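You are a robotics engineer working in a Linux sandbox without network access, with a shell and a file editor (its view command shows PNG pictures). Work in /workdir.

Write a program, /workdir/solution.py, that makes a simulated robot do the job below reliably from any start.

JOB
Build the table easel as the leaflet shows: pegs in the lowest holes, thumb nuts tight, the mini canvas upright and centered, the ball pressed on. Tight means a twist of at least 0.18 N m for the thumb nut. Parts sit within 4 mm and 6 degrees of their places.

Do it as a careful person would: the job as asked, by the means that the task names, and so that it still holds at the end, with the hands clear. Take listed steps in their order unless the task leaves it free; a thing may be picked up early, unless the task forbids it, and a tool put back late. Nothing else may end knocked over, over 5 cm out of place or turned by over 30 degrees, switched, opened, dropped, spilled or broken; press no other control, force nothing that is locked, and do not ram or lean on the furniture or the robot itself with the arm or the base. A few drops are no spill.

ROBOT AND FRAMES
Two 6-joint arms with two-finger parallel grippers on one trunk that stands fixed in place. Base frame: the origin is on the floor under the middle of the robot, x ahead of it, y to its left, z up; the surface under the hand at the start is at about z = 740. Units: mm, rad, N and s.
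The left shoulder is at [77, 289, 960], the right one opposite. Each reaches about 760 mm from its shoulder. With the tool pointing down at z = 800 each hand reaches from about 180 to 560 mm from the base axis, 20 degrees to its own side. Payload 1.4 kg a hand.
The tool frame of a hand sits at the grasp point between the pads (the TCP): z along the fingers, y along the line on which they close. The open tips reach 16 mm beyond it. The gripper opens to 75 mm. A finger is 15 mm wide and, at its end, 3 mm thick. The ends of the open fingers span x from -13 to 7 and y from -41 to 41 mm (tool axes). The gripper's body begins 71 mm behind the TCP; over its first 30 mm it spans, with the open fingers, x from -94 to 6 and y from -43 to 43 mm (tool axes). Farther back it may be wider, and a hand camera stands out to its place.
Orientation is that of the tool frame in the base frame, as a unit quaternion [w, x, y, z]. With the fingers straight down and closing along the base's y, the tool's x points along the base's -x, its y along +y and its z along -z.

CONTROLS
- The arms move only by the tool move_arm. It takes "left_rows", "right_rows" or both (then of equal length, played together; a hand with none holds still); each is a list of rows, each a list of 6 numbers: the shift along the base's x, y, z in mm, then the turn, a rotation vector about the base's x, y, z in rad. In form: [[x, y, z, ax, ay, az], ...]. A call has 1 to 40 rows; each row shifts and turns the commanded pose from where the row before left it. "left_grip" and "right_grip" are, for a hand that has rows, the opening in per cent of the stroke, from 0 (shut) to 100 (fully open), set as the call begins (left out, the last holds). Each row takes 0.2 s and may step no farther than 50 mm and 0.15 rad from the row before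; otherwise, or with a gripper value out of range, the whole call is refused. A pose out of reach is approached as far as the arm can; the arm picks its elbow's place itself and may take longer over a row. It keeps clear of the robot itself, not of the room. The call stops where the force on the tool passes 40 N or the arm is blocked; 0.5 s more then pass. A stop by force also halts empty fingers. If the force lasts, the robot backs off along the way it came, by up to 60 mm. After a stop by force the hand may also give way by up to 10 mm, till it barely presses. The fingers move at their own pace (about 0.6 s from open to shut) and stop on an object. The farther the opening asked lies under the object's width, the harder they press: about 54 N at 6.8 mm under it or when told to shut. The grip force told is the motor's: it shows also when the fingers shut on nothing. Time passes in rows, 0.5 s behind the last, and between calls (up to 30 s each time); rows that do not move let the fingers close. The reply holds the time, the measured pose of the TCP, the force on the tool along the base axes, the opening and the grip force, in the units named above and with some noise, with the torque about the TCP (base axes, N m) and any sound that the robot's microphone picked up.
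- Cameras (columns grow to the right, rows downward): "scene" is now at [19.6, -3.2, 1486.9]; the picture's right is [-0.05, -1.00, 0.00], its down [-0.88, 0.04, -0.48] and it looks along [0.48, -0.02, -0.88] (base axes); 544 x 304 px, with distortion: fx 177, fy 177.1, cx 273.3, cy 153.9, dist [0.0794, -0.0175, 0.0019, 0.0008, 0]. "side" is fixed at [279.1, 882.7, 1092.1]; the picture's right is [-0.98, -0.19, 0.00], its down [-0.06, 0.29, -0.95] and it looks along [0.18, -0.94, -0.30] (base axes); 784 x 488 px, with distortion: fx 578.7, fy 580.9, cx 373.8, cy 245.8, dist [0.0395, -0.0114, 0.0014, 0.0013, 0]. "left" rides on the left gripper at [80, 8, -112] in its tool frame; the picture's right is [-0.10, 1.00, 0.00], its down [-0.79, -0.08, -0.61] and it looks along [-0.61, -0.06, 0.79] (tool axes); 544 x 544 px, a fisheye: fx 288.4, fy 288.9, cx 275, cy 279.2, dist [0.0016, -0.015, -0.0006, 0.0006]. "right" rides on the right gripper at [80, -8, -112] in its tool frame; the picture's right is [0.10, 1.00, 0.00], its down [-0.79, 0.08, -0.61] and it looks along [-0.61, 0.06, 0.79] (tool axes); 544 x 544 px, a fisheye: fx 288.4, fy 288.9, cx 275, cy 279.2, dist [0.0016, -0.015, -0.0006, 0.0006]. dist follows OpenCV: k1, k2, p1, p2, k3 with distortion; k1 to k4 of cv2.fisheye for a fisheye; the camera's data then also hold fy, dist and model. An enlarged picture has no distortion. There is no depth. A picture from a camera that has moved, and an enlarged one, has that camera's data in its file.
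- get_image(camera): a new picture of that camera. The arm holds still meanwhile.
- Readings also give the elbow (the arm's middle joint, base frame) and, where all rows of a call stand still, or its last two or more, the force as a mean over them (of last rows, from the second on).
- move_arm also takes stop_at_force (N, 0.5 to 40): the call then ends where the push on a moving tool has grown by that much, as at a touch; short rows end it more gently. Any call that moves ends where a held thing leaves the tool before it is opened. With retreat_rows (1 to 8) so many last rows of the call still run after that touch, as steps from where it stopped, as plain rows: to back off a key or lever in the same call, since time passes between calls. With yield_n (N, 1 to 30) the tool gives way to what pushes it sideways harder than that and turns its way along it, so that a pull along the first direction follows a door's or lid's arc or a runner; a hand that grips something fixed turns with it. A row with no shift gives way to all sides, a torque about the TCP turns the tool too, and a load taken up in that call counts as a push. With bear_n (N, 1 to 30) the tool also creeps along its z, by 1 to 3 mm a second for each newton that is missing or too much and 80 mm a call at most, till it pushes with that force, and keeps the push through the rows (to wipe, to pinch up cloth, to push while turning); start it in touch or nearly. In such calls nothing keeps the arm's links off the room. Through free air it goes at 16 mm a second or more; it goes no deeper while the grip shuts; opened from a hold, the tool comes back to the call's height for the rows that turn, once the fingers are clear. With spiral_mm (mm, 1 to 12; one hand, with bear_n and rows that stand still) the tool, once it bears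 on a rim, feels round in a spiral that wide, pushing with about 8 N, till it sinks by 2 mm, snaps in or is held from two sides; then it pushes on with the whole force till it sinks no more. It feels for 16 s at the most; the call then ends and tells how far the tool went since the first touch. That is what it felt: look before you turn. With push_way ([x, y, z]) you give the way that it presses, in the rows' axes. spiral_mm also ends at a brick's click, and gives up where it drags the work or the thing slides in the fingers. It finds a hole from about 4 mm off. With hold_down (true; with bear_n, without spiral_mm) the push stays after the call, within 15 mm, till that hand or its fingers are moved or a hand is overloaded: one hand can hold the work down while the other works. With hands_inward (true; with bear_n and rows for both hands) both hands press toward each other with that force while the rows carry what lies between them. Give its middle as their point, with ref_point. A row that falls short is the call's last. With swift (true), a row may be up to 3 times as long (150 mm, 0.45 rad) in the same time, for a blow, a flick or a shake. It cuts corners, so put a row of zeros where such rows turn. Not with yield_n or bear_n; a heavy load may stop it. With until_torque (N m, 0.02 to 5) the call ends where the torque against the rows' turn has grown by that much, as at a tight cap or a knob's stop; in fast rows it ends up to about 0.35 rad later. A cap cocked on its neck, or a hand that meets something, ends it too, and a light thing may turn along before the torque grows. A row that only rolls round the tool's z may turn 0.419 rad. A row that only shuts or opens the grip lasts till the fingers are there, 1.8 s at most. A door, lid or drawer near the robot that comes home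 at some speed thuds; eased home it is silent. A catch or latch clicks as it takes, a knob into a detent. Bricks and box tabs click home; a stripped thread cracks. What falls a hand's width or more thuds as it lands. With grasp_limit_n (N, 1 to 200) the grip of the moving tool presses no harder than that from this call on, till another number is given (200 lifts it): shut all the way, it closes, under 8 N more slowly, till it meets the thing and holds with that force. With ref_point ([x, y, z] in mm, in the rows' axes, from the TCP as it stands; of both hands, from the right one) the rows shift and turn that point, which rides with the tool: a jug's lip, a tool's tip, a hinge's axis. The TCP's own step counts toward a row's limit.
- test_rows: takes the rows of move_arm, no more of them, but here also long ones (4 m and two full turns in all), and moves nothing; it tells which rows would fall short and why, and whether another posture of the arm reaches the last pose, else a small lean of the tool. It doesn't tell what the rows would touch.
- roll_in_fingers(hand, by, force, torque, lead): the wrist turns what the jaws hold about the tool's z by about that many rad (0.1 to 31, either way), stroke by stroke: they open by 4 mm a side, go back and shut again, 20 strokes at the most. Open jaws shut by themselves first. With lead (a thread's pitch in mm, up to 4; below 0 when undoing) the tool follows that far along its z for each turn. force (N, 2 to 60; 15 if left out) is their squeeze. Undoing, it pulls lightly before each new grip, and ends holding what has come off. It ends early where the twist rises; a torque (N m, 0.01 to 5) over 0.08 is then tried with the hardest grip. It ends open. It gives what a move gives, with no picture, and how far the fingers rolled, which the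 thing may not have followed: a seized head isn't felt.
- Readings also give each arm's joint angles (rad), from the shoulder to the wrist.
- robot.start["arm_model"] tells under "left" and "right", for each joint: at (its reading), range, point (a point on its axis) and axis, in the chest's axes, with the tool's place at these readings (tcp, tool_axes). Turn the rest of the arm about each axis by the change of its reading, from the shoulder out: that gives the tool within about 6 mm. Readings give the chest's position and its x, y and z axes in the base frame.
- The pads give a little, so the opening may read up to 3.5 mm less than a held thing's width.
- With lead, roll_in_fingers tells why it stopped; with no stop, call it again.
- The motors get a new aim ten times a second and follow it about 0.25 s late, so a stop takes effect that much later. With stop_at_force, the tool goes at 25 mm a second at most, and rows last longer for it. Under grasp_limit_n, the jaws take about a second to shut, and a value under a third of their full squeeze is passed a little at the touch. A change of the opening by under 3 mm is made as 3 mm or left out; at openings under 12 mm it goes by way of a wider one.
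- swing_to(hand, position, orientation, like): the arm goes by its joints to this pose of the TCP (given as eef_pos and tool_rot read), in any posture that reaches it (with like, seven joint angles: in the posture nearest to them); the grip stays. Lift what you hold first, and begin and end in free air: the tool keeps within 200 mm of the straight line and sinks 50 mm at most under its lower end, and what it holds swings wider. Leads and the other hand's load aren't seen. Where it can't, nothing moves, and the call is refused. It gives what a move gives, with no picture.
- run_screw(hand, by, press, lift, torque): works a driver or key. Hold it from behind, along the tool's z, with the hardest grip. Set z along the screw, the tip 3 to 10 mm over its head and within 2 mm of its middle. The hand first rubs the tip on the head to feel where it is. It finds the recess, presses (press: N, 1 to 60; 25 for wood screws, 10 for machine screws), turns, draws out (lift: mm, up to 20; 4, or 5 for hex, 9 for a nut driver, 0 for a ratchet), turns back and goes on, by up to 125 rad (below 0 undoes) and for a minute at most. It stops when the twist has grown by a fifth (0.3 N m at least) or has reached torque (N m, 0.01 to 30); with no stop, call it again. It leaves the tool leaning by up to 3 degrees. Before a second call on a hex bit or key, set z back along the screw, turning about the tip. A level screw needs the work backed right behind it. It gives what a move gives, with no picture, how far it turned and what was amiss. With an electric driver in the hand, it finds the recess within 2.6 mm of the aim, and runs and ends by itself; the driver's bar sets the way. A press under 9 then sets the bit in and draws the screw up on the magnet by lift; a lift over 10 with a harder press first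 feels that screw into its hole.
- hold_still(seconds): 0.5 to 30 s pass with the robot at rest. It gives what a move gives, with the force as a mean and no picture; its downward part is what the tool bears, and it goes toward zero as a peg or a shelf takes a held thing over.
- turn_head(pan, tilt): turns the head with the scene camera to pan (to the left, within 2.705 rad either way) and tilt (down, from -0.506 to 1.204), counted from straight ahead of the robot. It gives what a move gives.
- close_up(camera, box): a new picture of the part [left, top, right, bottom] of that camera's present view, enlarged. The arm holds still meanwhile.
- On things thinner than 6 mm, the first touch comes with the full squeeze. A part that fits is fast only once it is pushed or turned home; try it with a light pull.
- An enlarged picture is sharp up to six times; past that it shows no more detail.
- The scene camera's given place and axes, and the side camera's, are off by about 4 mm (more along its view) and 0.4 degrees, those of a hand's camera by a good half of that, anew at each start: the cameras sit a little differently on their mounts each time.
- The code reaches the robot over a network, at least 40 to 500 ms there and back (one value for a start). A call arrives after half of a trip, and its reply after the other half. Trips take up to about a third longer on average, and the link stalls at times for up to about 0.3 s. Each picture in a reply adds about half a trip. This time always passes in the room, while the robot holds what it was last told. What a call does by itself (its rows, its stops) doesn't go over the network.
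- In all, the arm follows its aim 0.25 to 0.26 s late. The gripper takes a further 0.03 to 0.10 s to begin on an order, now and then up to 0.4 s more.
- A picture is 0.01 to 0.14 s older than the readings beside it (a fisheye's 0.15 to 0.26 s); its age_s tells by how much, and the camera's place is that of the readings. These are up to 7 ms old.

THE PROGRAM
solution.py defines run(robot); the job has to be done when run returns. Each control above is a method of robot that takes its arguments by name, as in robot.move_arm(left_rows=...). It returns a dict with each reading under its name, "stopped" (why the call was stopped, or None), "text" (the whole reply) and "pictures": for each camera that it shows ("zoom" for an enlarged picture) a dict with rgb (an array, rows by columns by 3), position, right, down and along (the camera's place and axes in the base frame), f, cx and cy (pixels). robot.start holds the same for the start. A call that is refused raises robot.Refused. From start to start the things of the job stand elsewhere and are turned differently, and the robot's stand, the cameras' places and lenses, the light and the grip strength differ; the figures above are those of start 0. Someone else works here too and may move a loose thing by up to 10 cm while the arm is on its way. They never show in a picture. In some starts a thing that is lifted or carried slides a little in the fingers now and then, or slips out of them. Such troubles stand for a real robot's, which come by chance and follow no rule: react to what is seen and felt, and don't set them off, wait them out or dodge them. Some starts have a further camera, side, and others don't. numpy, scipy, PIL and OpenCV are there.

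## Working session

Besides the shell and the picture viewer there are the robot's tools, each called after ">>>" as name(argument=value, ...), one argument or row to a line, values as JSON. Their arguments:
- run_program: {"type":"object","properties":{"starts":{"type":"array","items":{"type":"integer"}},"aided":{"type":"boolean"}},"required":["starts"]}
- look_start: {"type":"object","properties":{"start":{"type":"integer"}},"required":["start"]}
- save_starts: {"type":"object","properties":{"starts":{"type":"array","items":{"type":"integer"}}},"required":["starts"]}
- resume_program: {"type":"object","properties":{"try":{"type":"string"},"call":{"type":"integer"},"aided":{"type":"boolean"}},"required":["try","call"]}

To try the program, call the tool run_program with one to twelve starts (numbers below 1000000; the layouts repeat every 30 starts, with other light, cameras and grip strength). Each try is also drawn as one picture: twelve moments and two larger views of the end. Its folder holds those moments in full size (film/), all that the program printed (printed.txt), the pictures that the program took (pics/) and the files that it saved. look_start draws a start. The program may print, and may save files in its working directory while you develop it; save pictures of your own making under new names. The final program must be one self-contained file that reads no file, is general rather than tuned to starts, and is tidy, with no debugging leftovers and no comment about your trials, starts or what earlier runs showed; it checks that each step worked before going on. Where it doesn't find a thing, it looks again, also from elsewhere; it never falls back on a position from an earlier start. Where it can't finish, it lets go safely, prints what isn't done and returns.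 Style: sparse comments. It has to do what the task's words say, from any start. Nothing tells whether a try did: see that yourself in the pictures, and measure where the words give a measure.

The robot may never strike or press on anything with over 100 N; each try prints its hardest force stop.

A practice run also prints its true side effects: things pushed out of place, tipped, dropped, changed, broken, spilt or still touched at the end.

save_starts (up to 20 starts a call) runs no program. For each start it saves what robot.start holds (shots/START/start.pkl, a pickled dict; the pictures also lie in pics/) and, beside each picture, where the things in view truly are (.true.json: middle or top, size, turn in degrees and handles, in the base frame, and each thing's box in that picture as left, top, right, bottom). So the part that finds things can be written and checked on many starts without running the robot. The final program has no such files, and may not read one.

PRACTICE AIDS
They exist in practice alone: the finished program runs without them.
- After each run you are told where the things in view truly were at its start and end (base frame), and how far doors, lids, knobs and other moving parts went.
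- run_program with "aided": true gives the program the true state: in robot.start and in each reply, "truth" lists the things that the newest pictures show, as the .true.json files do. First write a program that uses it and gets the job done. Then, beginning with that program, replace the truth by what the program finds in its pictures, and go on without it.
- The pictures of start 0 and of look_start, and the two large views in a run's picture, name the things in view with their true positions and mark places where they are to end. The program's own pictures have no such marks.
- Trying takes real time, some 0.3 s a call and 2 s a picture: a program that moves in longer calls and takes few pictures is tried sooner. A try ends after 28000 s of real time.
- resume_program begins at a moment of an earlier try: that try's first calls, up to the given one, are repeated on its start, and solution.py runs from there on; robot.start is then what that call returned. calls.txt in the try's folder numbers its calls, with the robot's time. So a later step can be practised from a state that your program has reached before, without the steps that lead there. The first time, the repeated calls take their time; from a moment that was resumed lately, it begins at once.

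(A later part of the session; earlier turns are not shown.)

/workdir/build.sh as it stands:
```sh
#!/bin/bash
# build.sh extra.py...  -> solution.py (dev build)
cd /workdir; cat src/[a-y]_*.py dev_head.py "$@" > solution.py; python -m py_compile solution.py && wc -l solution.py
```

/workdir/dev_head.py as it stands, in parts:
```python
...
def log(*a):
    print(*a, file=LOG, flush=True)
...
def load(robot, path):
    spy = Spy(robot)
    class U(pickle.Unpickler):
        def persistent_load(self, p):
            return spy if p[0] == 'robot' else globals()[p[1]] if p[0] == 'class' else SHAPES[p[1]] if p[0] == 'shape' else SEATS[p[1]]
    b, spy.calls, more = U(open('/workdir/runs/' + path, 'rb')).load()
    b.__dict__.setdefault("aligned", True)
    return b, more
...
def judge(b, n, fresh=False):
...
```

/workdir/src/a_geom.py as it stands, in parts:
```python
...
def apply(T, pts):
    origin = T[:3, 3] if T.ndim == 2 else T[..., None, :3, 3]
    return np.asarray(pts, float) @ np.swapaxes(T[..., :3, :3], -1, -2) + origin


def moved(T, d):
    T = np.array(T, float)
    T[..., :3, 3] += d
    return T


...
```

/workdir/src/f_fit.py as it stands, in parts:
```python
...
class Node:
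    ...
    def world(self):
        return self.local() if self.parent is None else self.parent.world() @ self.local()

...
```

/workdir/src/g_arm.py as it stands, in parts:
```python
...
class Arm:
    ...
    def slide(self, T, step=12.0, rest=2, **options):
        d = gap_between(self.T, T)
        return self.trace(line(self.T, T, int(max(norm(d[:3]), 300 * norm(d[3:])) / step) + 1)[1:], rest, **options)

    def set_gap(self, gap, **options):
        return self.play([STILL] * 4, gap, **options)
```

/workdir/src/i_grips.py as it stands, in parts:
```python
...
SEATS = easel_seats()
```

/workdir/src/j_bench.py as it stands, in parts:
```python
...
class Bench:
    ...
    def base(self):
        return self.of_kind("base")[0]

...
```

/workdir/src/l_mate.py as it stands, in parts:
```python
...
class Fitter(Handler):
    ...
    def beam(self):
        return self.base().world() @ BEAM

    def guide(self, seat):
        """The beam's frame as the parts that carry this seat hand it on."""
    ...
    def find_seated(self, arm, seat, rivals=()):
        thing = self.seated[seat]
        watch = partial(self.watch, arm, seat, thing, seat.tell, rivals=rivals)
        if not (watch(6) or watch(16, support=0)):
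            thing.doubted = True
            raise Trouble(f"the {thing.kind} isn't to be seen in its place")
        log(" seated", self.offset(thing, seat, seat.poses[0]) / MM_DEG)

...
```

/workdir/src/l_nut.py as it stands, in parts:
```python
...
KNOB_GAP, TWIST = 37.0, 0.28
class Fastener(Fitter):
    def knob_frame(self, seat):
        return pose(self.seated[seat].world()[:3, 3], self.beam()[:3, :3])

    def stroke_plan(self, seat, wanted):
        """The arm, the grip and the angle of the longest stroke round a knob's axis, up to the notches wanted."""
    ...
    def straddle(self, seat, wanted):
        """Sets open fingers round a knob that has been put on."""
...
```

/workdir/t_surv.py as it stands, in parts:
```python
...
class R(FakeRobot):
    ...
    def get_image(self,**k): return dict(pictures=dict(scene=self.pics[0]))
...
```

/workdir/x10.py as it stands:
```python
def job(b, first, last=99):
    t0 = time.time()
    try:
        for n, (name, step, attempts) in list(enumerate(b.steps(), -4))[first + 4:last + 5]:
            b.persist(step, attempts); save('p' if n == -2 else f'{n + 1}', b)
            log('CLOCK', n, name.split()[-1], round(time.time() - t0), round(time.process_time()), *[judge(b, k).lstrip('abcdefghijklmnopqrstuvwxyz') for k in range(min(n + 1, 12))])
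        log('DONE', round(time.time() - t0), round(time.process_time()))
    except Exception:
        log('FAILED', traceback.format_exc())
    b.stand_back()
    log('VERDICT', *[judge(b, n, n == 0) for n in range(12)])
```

```bash
cd /workdir; cat src/e_parts.py; python - <<'EOF'
import json
x=json.load(open('/workdir/shots/0/pics/000_scene.true.json'))
print(type(x)); print(json.dumps((x if isinstance(x,list) else x['things'])[:2])[:900])
EOF
```

```text
# ---------------------------------------------------------------- the kit and the gripper

TABLE = 740.0
BEAM = shift(0, -22.67, 45) @ turn(EX, -10 * DEG)
SOCKET_X, SOCKET_DEPTH = 65.0, 24.0
LEDGE_HOLES, CLAMP_HOLE = 13.7, 13.0
BALL_RINGS = (-50.3, -25, 0, 30, 60, 88)


def eased_box(xs, ys, zs, c=0.8):
    corners = np.array([(x, y, z) for x in xs for y in ys for z in zs], float)
    return [p - np.sign(p - corners.mean(0)) * c * (1 - e) for p in corners for e in np.eye(3)]


def kit_shapes():
    base = Shape(WOOD).box((-105, 105), (-17, 17), (-30, 0), T=BEAM).slot(11.25, 6.25, BEAM)
    base.solid(eased_box((-83.3, 83.3), (57.7, 79.4), (5.5, 18.5)), smooth=0.5)
    ledge = Shape(WOOD).box((-110, 110), (-0.8, 28), (0, 20)).box((-110, 110), (-28, -0.8), (0, 12))
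    ledge.box((-110, 110), (-28, -22), (12, 19.6)).slot(11.9, 6.85, shift(0, LEDGE_HOLES, 20))
    rail = Shape(WOOD).box((-85, 85), (-14.5, 14.5), (0, 16)).slot(11.85, 6.7, shift(0, 0, 16))
    clamp = Shape(WOOD).box((-25, 25), (-29, 29), (7, 27)).slot(11.7, 6.6, shift(0, CLAMP_HOLE, 27))
    clamp.slot(11.7, 6.6, shift(0, CLAMP_HOLE, 7) @ turn(EX, math.pi))
    upright = Shape(WOOD).bar([(6.5, 6.5, 0), (8, 8, 3.1), (8, 8, 145), (6.8, 6.8, 148.4)], smooth=0.8)
    upright.lathe([(2.8, 148.4), (2.8, 176)], n=12, tint=STEEL)
    holder = Shape(BLUE).box((-110, 110), (-10, 10), (0, 6), seen=False)
    for k in (-1, 1):
        base.solid(eased_box((k * 83.3, k * 105), (-87.4, 87.4), (3.8, 20.6)), smooth=0.5)
        base.slot(8.25, 8.25, BEAM @ shift(k * SOCKET_X))
        ledge.slot(8.8, 8.8, shift(k * SOCKET_X, LEDGE_HOLES, 20))
        rail.slot(3.7, 3.7, shift(k * SOCKET_X, 0, 16))
        clamp.box((-25, 25), (k * 23.2, k * 29), (0, 7))
        holder.box((-110, 110), (k * 10, k * 35), (0, 30))
        for z in (42, 62, 82):
            upright.bore(3, shift(0, k * 8, z) @ turn(EX, -k * math.pi / 2))
    mast = Shape(BROWN).bar([(8.1, 3.5, 0), (11, 6, 7), (11, 6, 245.8), (9.4, 4.4, 247.5)], smooth=0.8)
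    mast.lathe([(3.9, 247.5), (3.9, 256)], n=16)
    peg = Shape(RED).lathe([(7, 0), (7, 13.2)]).lathe([(2.75, 13.2), (2.75, 35), (1.7, 38)], n=16)
    nut = Shape(BRASS).lathe([(12.7, 4.2), (12.7, 13.3), (12, 14)], n=24, smooth=0.8)
    nut.lathe([(7.7, 0), (7.7, 4.2)]).bore(3.2, shift(0, 0, 14))
    ball = Shape(RED).lathe([(13 * math.cos(a), 10 + 13 * math.sin(a)) for a in np.radians(BALL_RINGS)], n=24)
    ball.bore(4, turn(EX, math.pi))
    canvas = Shape(WHITE).box((-100, 100), (-8.9, 8.9), (0, 150)).box((-68.5, 68.5), (9, 9.05), (31.5, 118.5))
    for k, tint in ((-1, BLUE), (1, WOOD)):
        canvas.box((-100, 100), (k * 8.9, k * 9), (0, 150), tint=tint, seen=False)
    block = Shape(BLUE).box((-40, 40), (-20, 20), (0, 30))
    shapes = dict(base=base, upright=upright, peg=peg, ledge=ledge, rail=rail, nut=nut, mast=mast, canvas=canvas,
                  clamp=clamp, ball=ball, holder=holder, block=block)
    return {name: s.done() for name, s in shapes.items()}


def finger_shape(gap, sides=(-1, 1), end=3):
    sections = [(15.95, -6, 0.3, 3.3), (-8.9, -25.4, 0.4, 7.55), (-41.5, -57.6, 3.4, 21.3), (-57, -98, 3.4, 24)]
    s = Shape(BLACK)
    for k in sides:
        for i in range(end):
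            s.solid([(x, k * (gap / 2 + y), z) for z, rear, inner, outer in sections[i:i + 2]
                     for x in (rear, 5.7) for y in (inner, outer)], smooth=-1, seen=i < 2)
    return s.done()


def hand_cloud():
    """Balls that cover the gripper: centres, their shift per mm of opening, and radii."""
    body = Shape(BLACK).box((-90, 2), (-40, 40), (-83, -62)).box((-87, -77), (-7, 7), (-105, -83))
    body.lathe([(25, -185), (25, -83)], T=shift(-44)).box((-20, 80), (-5, 5), (-123, -121))
    body.box((79, 95), (-14, 14), (-126, -108))
    pieces = [(body.done().cloud(14), 0, 7)]
    for k in (-1, 1):
        whole = finger_shape(0, [k]).cloud(12)
        pieces += [(finger_shape(0, [k], 1).cloud(6), k, 0), (whole[whole[:, 2] < -12], k, 1.5)]
    return (np.vstack([p for p, _, _ in pieces]), np.concatenate([np.full(len(p), k / 2) for p, k, _ in pieces]),
            np.concatenate([np.full(len(p), float(r)) for p, _, r in pieces]))


SHAPES = kit_shapes()
CLOUDS = {name: s.cloud(max(7.0, s.radius / 9)) for name, s in SHAPES.items()}
HAND_BODY = Shape(BLACK).box((-98, 7), (-45, 45), (-90, -57)).lathe([(31, -230), (31, -90)], n=8, T=shift(-44)).done()
HAND_POINTS, HAND_SLIDE, HAND_RADII = hand_cloud()
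<class 'dict'>
[{"name": "easel base", "centre": [558.0, 5.0, 764.0], "size": [210.0, 175.0, 48.0], "yaw": 171.0, "tilt": 0, "foot_top_z": [740.0, 788.0], "box": [251, 108, 285, 150]}, {"name": "easel upright", "centre": [430.0, 271.0, 748.0], "size": [16.0, 16.0, 176.0], "yaw": 2.0, "tilt": 90, "foot_top_z": [740.0, 756.0], "box": [190, 152, 229, 159]}]
```

```bash
cd /workdir; cat > x16.py <<'EOF'
def run(robot):
    b, more = load(robot, '052_start78/state_12.pkl')
    seat = SEATS[11]
    def report(tag, arm):
        b.find_seated(arm, seat)
        lean = b.beam()[:3, :3].T @ (apply(b.guide(seat), seat.lead) - apply(b.beam(), seat.lead))
        b.robot.get_image(camera='scene')
        T = b.robot.known
        log('RES', tag, lean, b.base().world()[:2, 3], *[judge(b, k) for k in (5, 8, 9, 10, 11)], [T[n][0]['centre'] for n in ('easel base', 'mast ball')], [T[n][0]['tilt'] for n in ('easel base', 'easel upright', 'easel mast')])
        return lean
    arm = b.straddle(seat, 1)[0]
    lean = report('start', arm)
    for F in (6, 10, -9, 14, 14):
        arm.slide(b.knob_frame(seat) @ b.stroke_plan(seat, 1)[1], 6, trust=0.4)
        arm.set_gap(0, grasp_limit_n=6); arm.set_gap(0)
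        T, R = arm.T, b.beam()[:3, :3]
        home = moved(T, -R @ (lean * (1, 1, 0)))
        arm.slide(moved(home, -F * R[:, 1]), 2, trust=0)
        b.robot.get_image(camera='scene'); K = b.robot.known
        log('  out', F, R.T @ (arm.T[:3, 3] - home[:3, 3]), arm.force, arm.gap, *[judge(b, k) for k in (5, 8, 11)], K['easel base'][0]['centre'], K['easel base'][0]['tilt'], K['mast ball'][0]['centre'])
        if F > 0:
            arm.slide(home, 2, trust=0)
            log('  back', R.T @ (arm.T[:3, 3] - home[:3, 3]), arm.force)
        arm.set_gap(KNOB_GAP)
        lean = report(F, arm)
EOF
./build.sh x10.py x16.py
```

```text
2931 solution.py
```

>>> resume_program(
  try="052_start78",
  call=799,
  aided=true,
)

```text
start 78: the program ran to its end; ended at 1905 s after 51 calls; force stops 0; side effects: none; picture: runs/054_start78/film.png
truly, at the start (base frame, mm): easel base middle [452.0, 204.0, 764.0], turned 26.0 degrees; easel upright middle [323.0, 496.0, 748.0], turned 6.0 degrees; ledge peg middle [537.0, -128.0, 747.0], turned 5.0 degrees; easel upright middle [427.0, 488.0, 748.0], turned -6.0 degrees; ledge peg middle [247.0, 133.0, 747.0], turned 156.0 degrees; canvas ledge middle [372.0, -12.0, 750.0], turned 1.0 degrees; cross rail middle [363.0, -102.0, 748.0], turned 16.0 degrees; easel mast middle [233.0, 516.0, 746.0], turned -14.0 degrees; mini canvas middle [586.0, 461.0, 821.0], turned -82.0 degrees; canvas clamp middle [340.0, -278.0, 753.0], turned -67.0 degrees; thumb nut middle [243.0, 53.0, 747.0], turned -99.0 degrees; thumb nut middle [490.0, -217.0, 747.0], turned -91.0 degrees; mast ball middle [326.0, -175.0, 751.0], turned 82.0 degrees; peg holder middle [260.0, -200.0, 755.0], turned -90.0 degrees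; canvas holder middle [587.0, 461.0, 755.0], turned -82.0 degrees; leaflet middle [701.0, 29.0, 873.0], turned -91.0 degrees
truly, at the end (base frame, mm): easel base middle [397.0, 29.0, 764.0], turned 13.0 degrees; easel upright middle [336.0, 4.0, 848.0], turned 12.0 degrees; ledge peg middle [465.0, 22.0, 803.0], turned 18.0 degrees; easel upright middle [462.0, 33.0, 848.0], turned 12.0 degrees; ledge peg middle [339.0, -8.0, 803.0], turned 17.0 degrees; canvas ledge middle [403.0, 0.0, 821.0], turned 13.0 degrees; cross rail middle [396.0, 31.0, 916.0], turned -167.0 degrees; easel mast middle [397.0, 26.0, 887.0], turned 13.0 degrees; mini canvas middle [401.0, 4.0, 898.0], turned 13.0 degrees; canvas clamp middle [397.0, 30.0, 976.0], turned 13.0 degrees; thumb nut middle [332.0, 19.0, 931.0], turned -10.0 degrees; thumb nut middle [459.0, 47.0, 931.0], turned -86.0 degrees; mast ball middle [392.0, 50.0, 1014.0], turned 125.0 degrees; wine charm box middle [280.0, -640.0, 753.0], turned -82.0 degrees; leaflet middle [701.0, 29.0, 873.0], turned -91.0 degrees; brush box middle [390.0, -680.0, 751.0], turned -92.0 degrees
```

```bash
cd /workdir; grep -e ^RES -e "^  out" -e "^  back" runs/054_start78/log.txt
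```

```text
RES start [-0.19  3.26  0.01] [400.07  21.1 ] rail[0,3,1] mast[0,3,0] canvas[-2,4,-1] clamp[1,5,-1] ball[0,6,-1] [[397.0, 29.0, 764.0], [392.0, 52.0, 1014.0]] [0, 11, 11]
  out 6 [-0.2  -3.51  1.19] [-2.83  2.6  -2.65] 25.0 rail[-1,1,1] mast[0,0,2] ball[1,0,0] [397.0, 29.0, 764.0] 0 [394.0, 47.0, 1016.0]
  back [-0.24  1.19  0.65] [ 3.48 -2.76  1.71]
RES 6 [0.12 2.34 0.08] [400.36  21.53] rail[0,3,1] mast[0,3,0] canvas[-2,4,-1] clamp[0,4,-1] ball[0,5,-2] [[397.0, 29.0, 764.0], [392.0, 51.0, 1014.0]] [0, 10, 11]
  out 10 [ 0.09 -6.12  0.2 ] [-3.56  3.71 -2.35] 25.0 rail[0,0,1] mast[0,-1,0] ball[2,-2,-1] [397.0, 29.0, 764.0] 0 [395.0, 45.0, 1016.0]
  back [-0.12  0.42  0.05] [ 1.59 -2.15  0.91]
RES 10 [0.29 1.52 0.13] [400.25  21.48] rail[-1,2,1] mast[0,2,0] canvas[-2,4,-1] clamp[0,4,-1] ball[0,4,-2] [[397.0, 29.0, 764.0], [392.0, 50.0, 1014.0]] [0, 10, 11]
  out -9 [0.54 6.97 0.26] [ 2.95 -2.46  2.56] 25.0 rail[-1,5,0] mast[0,5,0] ball[0,10,-2] [397.0, 29.0, 764.0] 0 [391.0, 56.0, 1013.0]
RES -9 [0.11 2.85 0.03] [400.04  23.47] rail[0,4,0] mast[0,4,0] canvas[-1,5,-1] clamp[0,6,-1] ball[1,8,-1] [[397.0, 29.0, 764.0], [392.0, 54.0, 1014.0]] [0, 11, 12]
  out 14 [ -0.51 -10.33   0.41] [-2.43  2.72 -2.71] 25.0 rail[0,-1,0] mast[0,-2,0] ball[1,-4,-1] [397.0, 29.0, 764.0] 0 [395.0, 43.0, 1016.0]
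  back [-0.7  -0.42  0.38] [ 2.91 -2.37  2.71]
RES 14 [-0.36  2.17  0.04] [399.89  22.14] rail[0,3,1] mast[0,3,0] canvas[-2,4,-1] clamp[0,4,-1] ball[0,5,-2] [[397.0, 29.0, 764.0], [392.0, 51.0, 1014.0]] [0, 10, 11]
  out 14 [-0.67 -9.11 -0.24] [-2.95  2.82 -2.05] 25.0 rail[0,-1,0] mast[1,-2,0] ball[1,-5,-1] [397.0, 29.0, 764.0] 0 [395.0, 42.0, 1016.0]
  back [-1.22 -0.48  0.  ] [ 2.39 -2.17  2.96]
RES 14 [-0.58  1.22  0.04] [400.09  21.89] rail[-1,2,1] mast[-1,2,0] canvas[-2,4,-1] clamp[0,3,-1] ball[0,4,-2] [[397.0, 29.0, 764.0], [392.0, 50.0, 1014.0]] [0, 10, 11]
```

```bash
cd /workdir && ls && wc -l src/*.py && cat src/n_build.py && cat x10.py xall.py && cat build.sh && df -h . | tail -1
```

```text
__pycache__
build.sh
calls.py
dev_head.py
dl.sh
drop.sh
e1.py
e2.py
e3.py
e4.py
err.pkl
exp1.py
exp2.py
exp3.py
exp4.py
exp5.py
fake.py
final.py
geo.json
geo.py
geo_new.json
head.txt
lastlog.sh
lib.py
meas.py
off.py
old
part.sh
pic.py
pics
prune.sh
runs
seg.sh
shots
solution.py
src
start0
study.py
study2.py
sub.py
summ.sh
t_ball.py
t_canvas.py
t_col.py
t_col2.py
t_col3.py
t_det.py
t_err0.py
t_err1.py
t_err2.py
t_err3.py
t_fing.py
t_fl.py
t_geo.py
t_grip.py
t_grip2.py
t_hold.py
t_kin.py
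t_lag.py
t_mem.py
t_mos.py
t_pick.py
t_pitch.py
t_q.py
t_rail.py
t_reach.py
t_site.py
t_surv.py
t_tumble.py
t_view.py
tile.py
tmp
x1.py
x10.py
x11.py
x12.py
x13.py
x14.py
x15.py
x16.py
x2.py
x3.py
x4.py
x5.py
x6.py
x7.py
x8.py
x9.py
xall.py
xprep.py
xr.py
   103 src/a_geom.py
    59 src/b_kin.py
    70 src/c_cam.py
   111 src/d_shape.py
    79 src/e_parts.py
   239 src/f_fit.py
   189 src/g_arm.py
   139 src/h_plan.py
   114 src/i_grips.py
   172 src/i_plot.py
   131 src/j_bench.py
   268 src/j_survey.py
   315 src/k_handle.py
   371 src/l_mate.py
    99 src/l_nut.py
   129 src/m_site.py
   228 src/n_build.py
  2816 total


# ---------------------------------------------------------------- the job

# How far a nut or the ball may stand out before it is made fast.
HIGHEST_LOOSE = dict(nut=8.5, ball=4.5)


class Builder(Planner):
    def get_ready(self):
        for arm in self.arms:
            self.aim_camera(arm)
            arm.follow([PARKED])

    def get_bearings(self):
        for arm in self.arms:
            arm.forget()
            self.park(arm)
        self.first_survey()
        self.base().loosen()
        for arm in self.arms:
            self.calibrate(arm)
        self.align_head()

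    def line_up(self, arm, seat):
        """Brings the held part before its seat and returns the pose to seat it in."""
        thing = arm.held
        for _ in range(3):
            cost, P = self.seat_costs(arm, seat, thing, inv(thing.local())[None], np.array([arm.gap]),
                                      self.guide(seat), -2.5)
            log("line up", cost)
            if cost[0] >= NEVER:
                raise Trouble(f"the {thing.kind} is held badly")
            before = thing.local()
            self.go(arm, arm.joints(self.tool_at(arm, seat, P[0], seat.travel + 18))[0])
            self.check_hold(arm)
            slid = gap_between(before, thing.local())
            if norm(slid[:3]) + 100 * norm(slid[3:]) < 8:
                break
        return P[0]

    def lead_in(self, arm, seat, P, mouths):
        self.at_seat = seat, P
        for mouth in mouths:
            self.thread(arm, seat, P, mouth)
        if seat.kind in HIGHEST_LOOSE:
            arm.slide(self.tool_at(arm, seat, P, 3 if seat.kind == "nut" else 0), 3, trust=0)
        else:
            self.send_home(arm, seat, P)
        self.release(arm, seat, P)
        self.withdraw(arm)
        self.at_seat = None
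        self.find_seated(arm, seat, RIVALS)
        self.dismiss_eye()

    def insert(self, seat):
        arm = next((a for a in self.arms if a.held), None) or self.fetch(seat)
        P = self.line_up(arm, seat)
        self.post_eye(arm, seat, P, seat.mouths[0])
        self.sight(arm, seat, P, seat.mouths[0], 14 if seat.kind == "canvas" else 8)
        save(f"{SEATS.index(seat)}h{self.robot.calls}", self, P=P)
        self.lead_in(arm, seat, P, seat.mouths)

    def reseat(self, seat, afresh):
        """Takes hold of a part that doesn't sit as it should and works it home, if need be from the start."""
        thing, P = self.seated[seat], seat.poses[0]
        plan = self.direct_plan(seat, thing)
        arm = plan.arm
        log("RESEAT", seat.kind, arm.hand, plan.cost, afresh)
        if plan.cost >= NEVER:
            raise Trouble(f"the {seat.kind} can't be taken hold of again")
        self.park(self.other(arm))
        self.go(arm, arm.joints(self.approach(thing.world() @ plan.shut)[2])[0], plan.gap)
        for step in (1, 0):
            self.find_seated(arm, seat)
            arm.slide(self.approach(thing.world() @ plan.shut)[step], 6, trust=0.4)
        self.close_on(thing, plan)
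        del self.seated[seat]
        self.at_seat = seat, P
        self.post_eye(arm, seat, P, 10)
        out = self.sight(arm, seat, P, seat.tell, 8)[1]
        mouths = [m for m in seat.mouths if m < out + 2 or afresh and m == seat.mouths[-1]]
        self.lead_in(arm, seat, P, [] if self.covered(seat) else mouths)

    def covered(self, seat):
        return any(s in self.seated and s.kind != seat.kind for s in SEATS[SEATS.index(seat):])

    def astray(self, seat):
        d = self.offset(self.seated[seat], seat, seat.poses[0])
        if seat.kind == "canvas":
            return abs(d[0]) > 2 or abs(d[1]) > 4 or norm(d[3:]) > 5 * DEG
        return norm(np.cross(d[:3], seat.out)) > 5 or norm(np.cross(d[3:], seat.out)) > 7 * DEG

    def sits_well(self, seat):
        loose = seat.kind in HIGHEST_LOOSE and seat not in self.fastened
        return self.height(seat) < (HIGHEST_LOOSE if loose else HIGHEST)[seat.kind] and not self.astray(seat)

    def adopt(self, seat):
        """Looks whether a part that is lost or in doubt is in its place."""
        if seat not in self.seated:
            thing = new_thing(seat.kind, self.guide(seat) @ seat.poses[0])
            self.seated[seat] = thing.put(inv(self.base().world()) @ thing.T, self.base())
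            self.things.append(thing)
        self.seated[seat].doubted = False
        if not self.inspect(seat):
            self.mistrust(self.seated[seat])
            self.things.remove(self.seated.pop(seat))
            self.survey()

    def install(self, seat):
        lost = seat not in self.seated and not self.loose(seat.kind) and not any(a.held for a in self.arms)
        if lost or seat in self.seated and self.seated[seat].doubted:
            self.adopt(seat)
        if seat not in self.seated:
            if seat.kind == "canvas":
                self.clear(self.lane())
            self.insert(seat)
        self.put_right(seat)
        if seat.kind in HIGHEST_LOOSE and seat not in self.fastened:
            (self.tighten if seat.kind == "nut" else self.press)(seat)

    def put_right(self, seat):
        for attempt in range(3):
            if self.sits_well(seat) or self.inspect(seat) and self.sits_well(seat):
                return
            if seat in self.fastened:
                self.fastened.remove(seat)
            else:
                self.reseat(seat, attempt > 0 or seat.kind != "canvas" and self.astray(seat))
        if not self.sits_well(seat):
            raise Trouble(f"the {seat.kind} doesn't sit in its place")

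    def check(self, seat):
        if seat in self.seated and not self.inspect(seat):
            raise Trouble(f"the {seat.kind} can't be made out in its place")
        self.install(seat)

    def lay_down(self, arm):
        thing = arm.held
        rest = min(resting(thing.kind), key=lambda T: -T[2, :3] @ thing.taken_from[2, :3])
        spots, cost = self.spots(thing, rest if thing.kind == "canvas" else thing.taken_from)
        runs = self.approach(spots @ inv(thing.local()))
        cost = cost + self.reach_cost(arm, runs)
        best = np.argsort(cost)[:60]
        bodies = [t for t in self.things if t is not thing] + self.fixtures
        cost = cost[best] + self.room_cost(arm, runs[best], np.full(len(best), min(75, arm.gap + 13)), bodies)
        self.put_down(arm, spots[best[cost.argmin()]])
        self.mistrust(thing)

    def back_out(self, arm, seat, P):
        """Draws the held part off the easel; leaves it there if it bears other parts or doesn't come."""
        way, out = self.way_out(seat), self.offset(arm.held, seat, P)[:3] @ seat.out
        if not self.covered(seat):
            arm.slide(moved(arm.T, way * max(0, seat.travel + 10 - out)), 5, stop_at_force=18)
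        if self.covered(seat) or self.offset(arm.held, seat, P)[:3] @ seat.out < seat.mouths[0] - 3:
            self.release(arm, seat, P)
            self.seated[seat].doubted = True

    def free_hands(self, keep=()):
        """Draws the hands back from the work and lays down what they hold, save the kinds to keep."""
        for arm in sorted(self.arms, key=lambda a: a.held is None):
            if arm.held and arm.gap < 2:
                self.mistrust(arm.held)
                self.things.remove(arm.held)
                arm.held = None
            if arm.held is None and arm.gap < KNOB_GAP - 2:
                arm.set_gap(KNOB_GAP)
            if arm.held and self.at_seat:
                self.back_out(arm, *self.at_seat)
            self.withdraw(arm)
        self.eye = self.at_seat = None
        self.steady.clear()
        for arm in self.arms:
            if arm.held and arm.held.kind not in keep:
                self.park(self.other(arm))
                self.lay_down(arm)

    def persist(self, step, attempts):
        for attempt in range(attempts):
            try:
                if attempt and self.aligned:
                    self.free_hands(["canvas"] * (attempt % 3 > 0))
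                    self.survey()
                return step()
            except (Trouble, ValueError, self.robot.Refused) as trouble:
                log("TROUBLE", trouble, "" if isinstance(trouble, Trouble) else traceback.format_exc())
                save(f"t{self.robot.calls}", self)
                if attempt == attempts - 1:
                    raise

    def steps(self):
        """What there is to do, and how often each step may be tried."""
        checked = [s for s in SEATS if s.kind in ("canvas", "clamp", "ball")]
        return ([("getting ready", self.get_ready, 1), ("taking bearings", self.get_bearings, 6),
                 ("finding the parts", self.survey, 2), ("setting the base down", self.make_site, 8)]
                + [(f"fitting the {s.kind}", partial(self.install, s), 8) for s in SEATS]
                + [("putting the canvas holder back", self.restore_holder, 4)]
                + [(f"checking the {s.kind}", partial(self.check, s), 3) for s in checked])

    def stand_back(self):
        for step in (self.free_hands, *(partial(self.drop_gently, arm) for arm in self.arms),
                     *(partial(self.park, arm) for arm in self.arms)):
            try:
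                step()
            except Exception as trouble:
                print(f"While standing back: {trouble}")

    def drop_gently(self, arm):
        """Lowers what is still held till it rests on something, and lets go."""
        if arm.held:
            arm.slide(moved(arm.T, (TABLE - apply(arm.held.world(), arm.held.shape.verts)[:, 2].min()) * EZ), 5,
                      stop_at_force=8)
            self.let_go(arm)
            self.withdraw(arm)


def run(robot):
    builder = Builder(robot)
    steps = builder.steps()
    try:
        while steps:
            builder.persist(*steps[0][1:])
            del steps[0]
    except Exception as trouble:
        print(f"Stopped: {trouble}. Not done: {', '.join(name for name, _, _ in steps)}.")
    else:
        print("The easel is built.")
    builder.stand_back()
def job(b, first, last=99):
    t0 = time.time()
    try:
        for n, (name, step, attempts) in list(enumerate(b.steps(), -4))[first + 4:last + 5]:
            b.persist(step, attempts); save('p' if n == -2 else f'{n + 1}', b)
            log('CLOCK', n, name.split()[-1], round(time.time() - t0), round(time.process_time()), *[judge(b, k).lstrip('abcdefghijklmnopqrstuvwxyz') for k in range(min(n + 1, 12))])
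        log('DONE', round(time.time() - t0), round(time.process_time()))
    except Exception:
        log('FAILED', traceback.format_exc())
    b.stand_back()
    log('VERDICT', *[judge(b, n, n == 0) for n in range(12)])
def run(robot):
    job(Builder(Spy(robot)), -4)
#!/bin/bash
# build.sh extra.py...  -> solution.py (dev build)
cd /workdir; cat src/[a-y]_*.py dev_head.py "$@" > solution.py; python -m py_compile solution.py && wc -l solution.py
/dev/vda        252G   18G   64G  23% /
```

```bash
cd /workdir && cat src/k_handle.py
```

```text
# ---------------------------------------------------------------- taking and putting down

NEVER = 1e3
HOVER = 50.0


def strain(value, ample, least):
    """A cost that grows as a margin shrinks from ample to least."""
    return np.where(value < least, NEVER, 4 * (np.maximum(0, ample - value) / (ample - least)) ** 2)


def skew_of(coming, shut):
    return np.arccos(np.clip((coming[..., :3, 1] * shut[..., :3, 1]).sum(-1), -1, 1))


def opening(coming, shut, width):
    return np.minimum(75.0, width + 15 + 8 * np.round(5 * skew_of(coming, shut)))


def holds(arm):
    return abs(arm.gap + 1 - arm.held.width) < 3.5


class Plan:
    def __init__(self, cost, arm, coming, shut, width, goal):
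        self.cost, self.arm, self.coming, self.shut, self.width, self.goal = cost, arm, coming, shut, width, goal
        self.gap = float(opening(coming, shut, width))


class Handler(Surveyor):
    def reach_cost(self, arm, T):
        """The cost of runs of tool poses (last axis but two) for the arm's joints."""
        q, room = arm.joints(T)
        jump = np.abs(np.diff(q, axis=-2)).max((-1, -2)) > 0.9
        return strain(room.min(-1), 0.25, 0.03) + NEVER * jump

    def room_cost(self, arm, T, gaps, bodies, least=1):
        """The cost of runs of tool poses for what they pass close to."""
        cost = np.zeros(len(T))
        for gap in np.unique(gaps):
            runs = T[gaps == gap]
            flat = runs.reshape(-1, 4, 4)
            clear = np.minimum(hand_gaps(flat, gap, bodies + [PLATFORM], 5),
                               Space(arm, None, bodies, gap).limbs(arm.joints(flat)[0]) + 4)
            cost[gaps == gap] = strain(clear.reshape(len(runs), -1).min(1), 7, least)
        return cost

    def approach(self, T):
        """Tool poses on the way down to grips T."""
        away = -0.6 * T[..., :3, 2] + 0.4 * EZ
        return np.stack([moved(T, away * s) for s in (0, 20, HOVER)], -3)

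    def pick_costs(self, arm, thing, coming, gaps, cost, bodies=None):
        """What grips cost for taking a part; those that can't beat the best found count as impossible."""
        T, found = thing.world(), np.full(len(cost), NEVER)
        runs = self.approach(T @ coming)
        cost = cost + self.reach_cost(arm, runs)
        for failed in self.failed_grips:
            d = gap_between(failed, runs[:, 0])
            cost += 5 * ((norm(d[:, :3], axis=1) < 25) & (norm(d[:, 3:], axis=1) < 0.4))
        bodies = [t for t in bodies or self.things if t is not thing] + self.fixtures
        order = np.argsort(cost)[:(cost < NEVER).sum()]
        for k in np.split(order, range(120, len(order), 120)):
            if not k.size or found.min() < cost[k[0]] + 1:
                break
            found[k] = cost[k] + self.room_cost(arm, runs[k], gaps[k], bodies)
            wide = gaps[k].min() if thing.kind == "base" else 75
            found[k] += strain(hand_gaps(runs[k, 0], wide, [Node(T, shape=thing.shape)], NEVER), 4, 0)
            for step, beyond in ((1, 20), (2, HOVER)):
                sight_line = np.linspace(arm.lens.T[:3, 3], beyond * EZ, 16)
                found[k] += 7 * (cloud_gaps(sight_line, np.zeros(16), runs[k, step], bodies + [PLATFORM]) < 2)
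        return found

    def taking_cost(self, thing, bodies=None):
        coming, shut, width, dislike = grips_for(thing, True)
        return min(self.pick_costs(arm, thing, coming, opening(coming, shut, width), dislike, bodies).min()
                   for arm in self.arms)

    def spots(self, thing, T=None):
        """Free places on the table and how cramped they are, with the part lying as it does now or as at T."""
        T = thing.world() if T is None else T
        T = moved(T, -apply(T, thing.shape.centre) * (1, 1, 0))
        bodies = [t for t in self.things if t is not thing] + self.fixtures + self.reserved
        spots, clear = np.zeros((0, 4, 4)), np.zeros(0)
        for _ in range(12):
            places = self.rng.uniform((self.edge + 30, -450, 0), (600, 560, 2 * math.pi), (600, 3))
            more = np.array([shift(x, y) @ turn(EZ, a) @ T for x, y, a in places])
            covered = apply(more, CLOUDS[thing.kind][::4])
            border = np.c_[covered[..., :2].min(1) - (self.edge, self.ends[0]), self.ends[1] - covered[..., 1].max(1)]
            more = more[border.min(1) > (70 if thing.kind in ("peg", "ball") else 10)]
            gaps = part_gaps(thing.kind, more, bodies, table=False)
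            spots, clear = np.concatenate([spots, more[gaps > 10]]), np.r_[clear, gaps[gaps > 10]]
            if len(spots) > 200:
                break
        if not len(spots):
            raise Trouble(f"there is no room to put the {thing.kind} down")
        return spots, strain(clear, FAR, 10) / 2

    def look_at(self, arm, thing, reach, either_way=False):
        """Finds a lying part exactly; with either_way it may also lie end for end."""
        T, centre = thing.world(), middle(thing)
        view = arm.snap(centre + (thing.shape.radius + reach + 8) * OCTAHEDRON)
        rivals = [T, shift(*centre) @ turn(EZ, math.pi) @ shift(*-centre) @ T][:1 + either_way]
        likeness = []
        for rival in rivals + [None]:
            if rival is None:
                best = int(np.argmax(likeness))
                if best == len(rivals) - 1:
                    break
            arm.loosen()
            start = rivals[best] if rival is None else rival
            thing.put(start, play=lying_play(start, reach / 3, reach * 15 / thing.shape.radius + 1))
            self.fit([view], [thing], reach, 2)
            fit = self.fit([view], [thing], 4, 2)
            likeness.append(fit.likeness(thing) + 0.02 * (rival is T))
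        log("look", thing.kind, round(fit.quality(thing), 2), np.round(likeness, 2), thing.play @ thing.x / MM_DEG, arm.tool.play @ arm.tool.x / MM_DEG)
        if fit.quality(thing) < 0.55:
            show(fit, [view])
            thing.put(T).doubted = True
            raise Trouble(f"the {thing.kind} isn't where it was")
        fit.keep(thing)
        arm.learn(fit)
        if best:
            raise Trouble(f"the {thing.kind} lies the other way round")

    def find_hold(self, arm):
        """Finds how the part sits in the fingers, and tells whether it could be made out."""
        thing, before = arm.held, arm.held.local()
        if arm.gap < 2:
            raise Trouble(f"the {thing.kind} has slipped from the fingers")
        if holds(arm):
            view = arm.snap(apply(arm.T, (10, 0, 10) + min(thing.shape.radius + 25, 110) * OCTAHEDRON))
            arm.tool.loosen()
            for slip in (2, 7, 16):
                self.hold(arm, before, slip)
                self.fit([view], [thing], 3 * slip, 2)
                fit = self.fit([view], [thing], 3, 2)
                log("hold", thing.kind, round(fit.quality(thing), 2), thing.play @ thing.x / MM_DEG, arm.gap)
                if fit.quality(thing) > 0.72 - 0.012 * slip:
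                    fit.keep(thing)
                    return True
            show(fit, [view])
            thing.put(before, arm.tool)
        return False

    def check_hold(self, arm):
        if not self.find_hold(arm):
            raise Trouble(f"the {arm.held.kind} isn't in the fingers as it should be")

    def hold(self, arm, seen, slip=2.0, lengthwise=0.0):
        """Hangs the held part on the tool near where it was seen: it may slide between the pads but hardly tip."""
        thing, pad = arm.held, shift(z=PAD)
        slid = gap_between(pad, seen @ thing.grip @ pad) * (1, 0, 1, 0, 1, 0)
        shut = thing.grip @ pad @ inv(stepped(pad, slid))
        play = np.kron(np.eye(2), shut[:3, :3]) * (slip, 0.4, slip, 1.2, 1.5 * slip, 1.2) * MM_DEG
        play = np.c_[play, lengthwise * np.eye(6)[0]]
        thing.put(inv(shut), arm.tool).loosen(play, apply(shut, (0, 0, PAD))).start_at(seen)

    def pick(self, thing, plan):
        arm = plan.arm
        self.park(self.other(arm))
        self.failed_grips.append(thing.world() @ plan.coming)
        self.go(arm, arm.joints(self.approach(thing.world() @ plan.coming)[-1])[0], plan.gap)
        self.look_at(arm, thing, 14, thing.kind in ("mast", "upright", "ledge", "clamp", "peg"))
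        arm.slide(self.approach(thing.world() @ plan.coming)[1], trust=0.4)
        self.look_at(arm, thing, 5)
        arm.slide(thing.world() @ plan.coming, 6, stop_at_force=14)
        log("at grip", gap_between(thing.world() @ plan.coming, arm.T) / MM_DEG, arm.stopped, arm.force)
        if norm(gap_between(thing.world() @ plan.coming, arm.T)[:3]) > 7:
            raise Trouble(f"the fingers don't get down to the {thing.kind}")
        thing.taken_from = thing.world()
        if thing.kind == "canvas":
            self.unrack(thing, plan)
        else:
            self.close_on(thing, plan)
            arm.slide(moved(arm.T, 22 * EZ), 8)
        if self.find_hold(arm):
            self.failed_grips.pop()

    def close_on(self, thing, plan):
        arm = plan.arm
        arm.set_gap(0)
        log("shut", arm.gap, plan.width, arm.force)
        if abs(arm.gap + 1 - plan.width) > 3.5:
            arm.set_gap(plan.gap)
            raise Trouble(f"the fingers missed the {thing.kind}")
        arm.held, thing.grip, thing.width = thing.put(inv(plan.shut), arm.tool), plan.shut, plan.width

    def unrack(self, thing, plan):
        """Tips the canvas flat between the pads, and draws it near enough to lift it straight out of its holder."""
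        def first_in_reach(poses, rise):
            runs = np.array([[P @ shift(z=z) @ plan.shut for z in (0, rise)] for P in poses])
            return poses[np.minimum(arm.joints(runs)[1].min(1), 0.1).argmax()]

        arm, T, far = plan.arm, thing.world(), np.sign(plan.coming[1, 2].round(2))
        holder, edge = self.of_kind("holder")[0], shift(0, -35 * far, -6)
        tipped = first_in_reach([T @ edge @ turn(EX, far * a * DEG) @ inv(edge) for a in range(30)], 0)
        drawn = first_in_reach([T @ shift(y=-far * s) for s in range(0, 160, 4)], 42)
        log("UNRACK", far, gap_between(T, tipped) / MM_DEG, gap_between(T, drawn)[:3])
        arm.slide(tipped @ plan.shut, 6)
        self.close_on(thing, plan)
        if self.holder_home is None:
            self.holder_home = holder.world()
        holder.put(drawn @ inv(T) @ holder.world())
        for step in (shift(0, -6 * far, 2), shift(z=2), shift(z=42)):
            arm.slide(drawn @ step @ plan.shut, 6, trust=0)

    def lane(self):
        """The strip of table over which the canvas may have to be drawn."""
        T = self.of_kind("holder")[0].world()
        y = min(apply(inv(T), [arm.links(arm.q)[0][0] for arm in self.arms]), key=norm)[1]
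        return Node(T, shape=Shape(GREY).box((-118, 118), (0, np.sign(y) * max(45, abs(y) - 475)), (0, 60)).done())

    def restore_holder(self):
        """Pushes the canvas holder back to where it stood, with the tips of the open fingers."""
        holder, home = self.of_kind("holder")[0], self.holder_home
        for _ in range(3):
            d = gap_between(holder.world(), home)
            log("HOLDER", d / MM_DEG)
            if norm(d[:2]) < 22 and abs(d[5]) < 15 * DEG:
                return
            way = np.sign(d[:3] @ home[:3, 1]) * EY
            tips = np.array([frame(-41 * way + 14 * EZ, rot(np.cross(way, EZ) * a * DEG) @ -EZ, k * EX) @ shift(z=-16)
                             for a in (20, 30, 40, 48) for k in (-1, 1)])
            above = shift(*(40 * EZ - 15 * way))
            stops = (holder.world() @ above, *line(holder.world() @ shift(*-12 * way), home, 3))
            runs = np.stack([T @ tips for T in stops], 1)
            bodies = [t for t in self.things if t is not holder] + self.fixtures
            costs = [self.reach_cost(arm, runs) + self.room_cost(arm, runs, np.full(len(runs), 70), bodies)
                     + strain(hand_gaps(runs[:, 1], 70, [holder]), 14, 3) for arm in self.arms]
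            a, g = np.unravel_index(np.argmin(costs), np.shape(costs))
            arm = self.arms[a]
            if costs[a][g] >= NEVER:
                break
            self.park(self.other(arm))
            self.go(arm, arm.joints(runs[g, 0])[0], 70)
            self.look_at(arm, holder, 25)
            arm.slide(holder.world() @ shift(*-12 * way) @ tips[g], 8)
            arm.slide(home @ tips[g], 6, stop_at_force=18)
            holder.put(arm.T @ inv(tips[g]) @ shift(*-way * 2))
            holder.put(shift(*holder.T[:2, 3], TABLE) @ turn(EZ, yaw_of(holder.T)))
            arm.slide(holder.world() @ above @ tips[g], 8)
            self.look_at(arm, holder, 15)
        raise Trouble("the canvas holder isn't back in its place")

    def withdraw(self, arm):
        """Backs the hand out in a straight line, as far as it takes to have room."""
        space, steps, best = self.space(arm), np.arange(0, 161, 8.0), (-NEVER, None)
        ways = [-arm.T[:3, 2], EZ, EZ - arm.T[:3, 2], *(self.rng.normal(size=(24, 3)) - arm.T[:3, 2])]
        for i, way in enumerate(map(unit, ways)):
            if i > 2 and best[0] > 12:
                break
            run = np.array([moved(arm.T, way * s) for s in steps])
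            q, room = arm.joints(run)
            clear = space.gaps(q)
            fine = np.cumprod((room > 0.02) & (clear > min(2, clear[0] - 1))).astype(bool)
            merit = np.where(fine, np.minimum(clear, 22) - steps / 40 + np.minimum(steps, 32) / 8, -NEVER)
            best = max(best, (merit.max(), run[merit.argmax()]), key=lambda b: b[0])
        if best[1] is not None:
            arm.slide(best[1], 8)

    def let_go(self, arm, parent=None):
        """Takes the strain off the arm, and opens in two steps so that nothing is sent rolling."""
        thing, T, width = arm.held, arm.held.world(), arm.gap
        arm.slide(arm.T, rest=0, trust=0)
        for more in (5, 13):
            arm.set_gap(min(75, width + more))
        arm.held = None
        return thing.put(T if parent is None else inv(parent.world()) @ T, parent)

    def mistrust(self, thing):
        thing.fallen = True
        self.dropped.add(thing.kind)

    def put_down(self, arm, T):
        thing = arm.held
        self.go(arm, arm.joints(moved(T, 25 * EZ) @ inv(thing.local()))[0])
        if self.find_hold(arm):
            arm.slide(moved(T, 6 * EZ) @ inv(thing.local()), rest=0, trust=0.4)
        else:
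            self.mistrust(thing)
        arm.slide(moved(T, -1 * EZ) @ inv(thing.local()), 3, stop_at_force=12, trust=0)
        log("put", arm.stopped, arm.force, gap_between(T, thing.world()) / MM_DEG)
        self.let_go(arm).put(T, play=lying_play(T, 3, 3))
        self.withdraw(arm)

    def transfer_plan(self, thing, spots, spot_costs):
        """The best grip that takes a part from where it lies to one of the spots."""
        grips = grips_for(thing, True)
        usable = clears_table(spots[0] @ grips[1]) & (np.abs((spots[0] @ grips[1])[:, 2, 1]) < 0.31)
        if not usable.any():
            return None
        coming, shut, width, dislike = (values[usable] for values in grips)
        bodies, plans = [t for t in self.things if t is not thing] + self.fixtures, []
        for arm in self.arms:
            runs = self.approach(spots[:, None] @ shut)
            there = self.reach_cost(arm, runs) + spot_costs[:, None]
            at_best = self.pick_costs(arm, thing, coming, opening(coming, shut, width), dislike + there.min(0))
            total = at_best - there.min(0) + there
            s, g = np.unravel_index(np.argsort(total, axis=None)[:150], total.shape)
            s, g = s[total[s, g] < NEVER / 2], g[total[s, g] < NEVER / 2]
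            cost = total[s, g] + self.room_cost(arm, runs[s, g], np.minimum(75, width[g] + 13), bodies)
            plans += [Plan(c, arm, coming[j], shut[j], width[j], spots[i]) for c, i, j in zip(cost, s, g) if c < NEVER]
        return min(plans, key=lambda p: p.cost, default=None)

    def seat_costs(self, arm, seat, thing, shut, width, beam, least=1):
        """For each grip, the cost of the best of the seat's poses, and that pose."""
        runs, grip, which = seat.runs(shut, width)
        cost = self.reach_cost(arm, beam @ runs)
        k = cost < NEVER
        bodies = [t for t in self.things if t is not thing] + self.fixtures
        cost[k] += self.room_cost(arm, beam @ runs[k], np.minimum(75, width[grip[k]] + 10), bodies, least)
        return cost[which].min(1), seat.poses[cost[which].argmin(1)]
```

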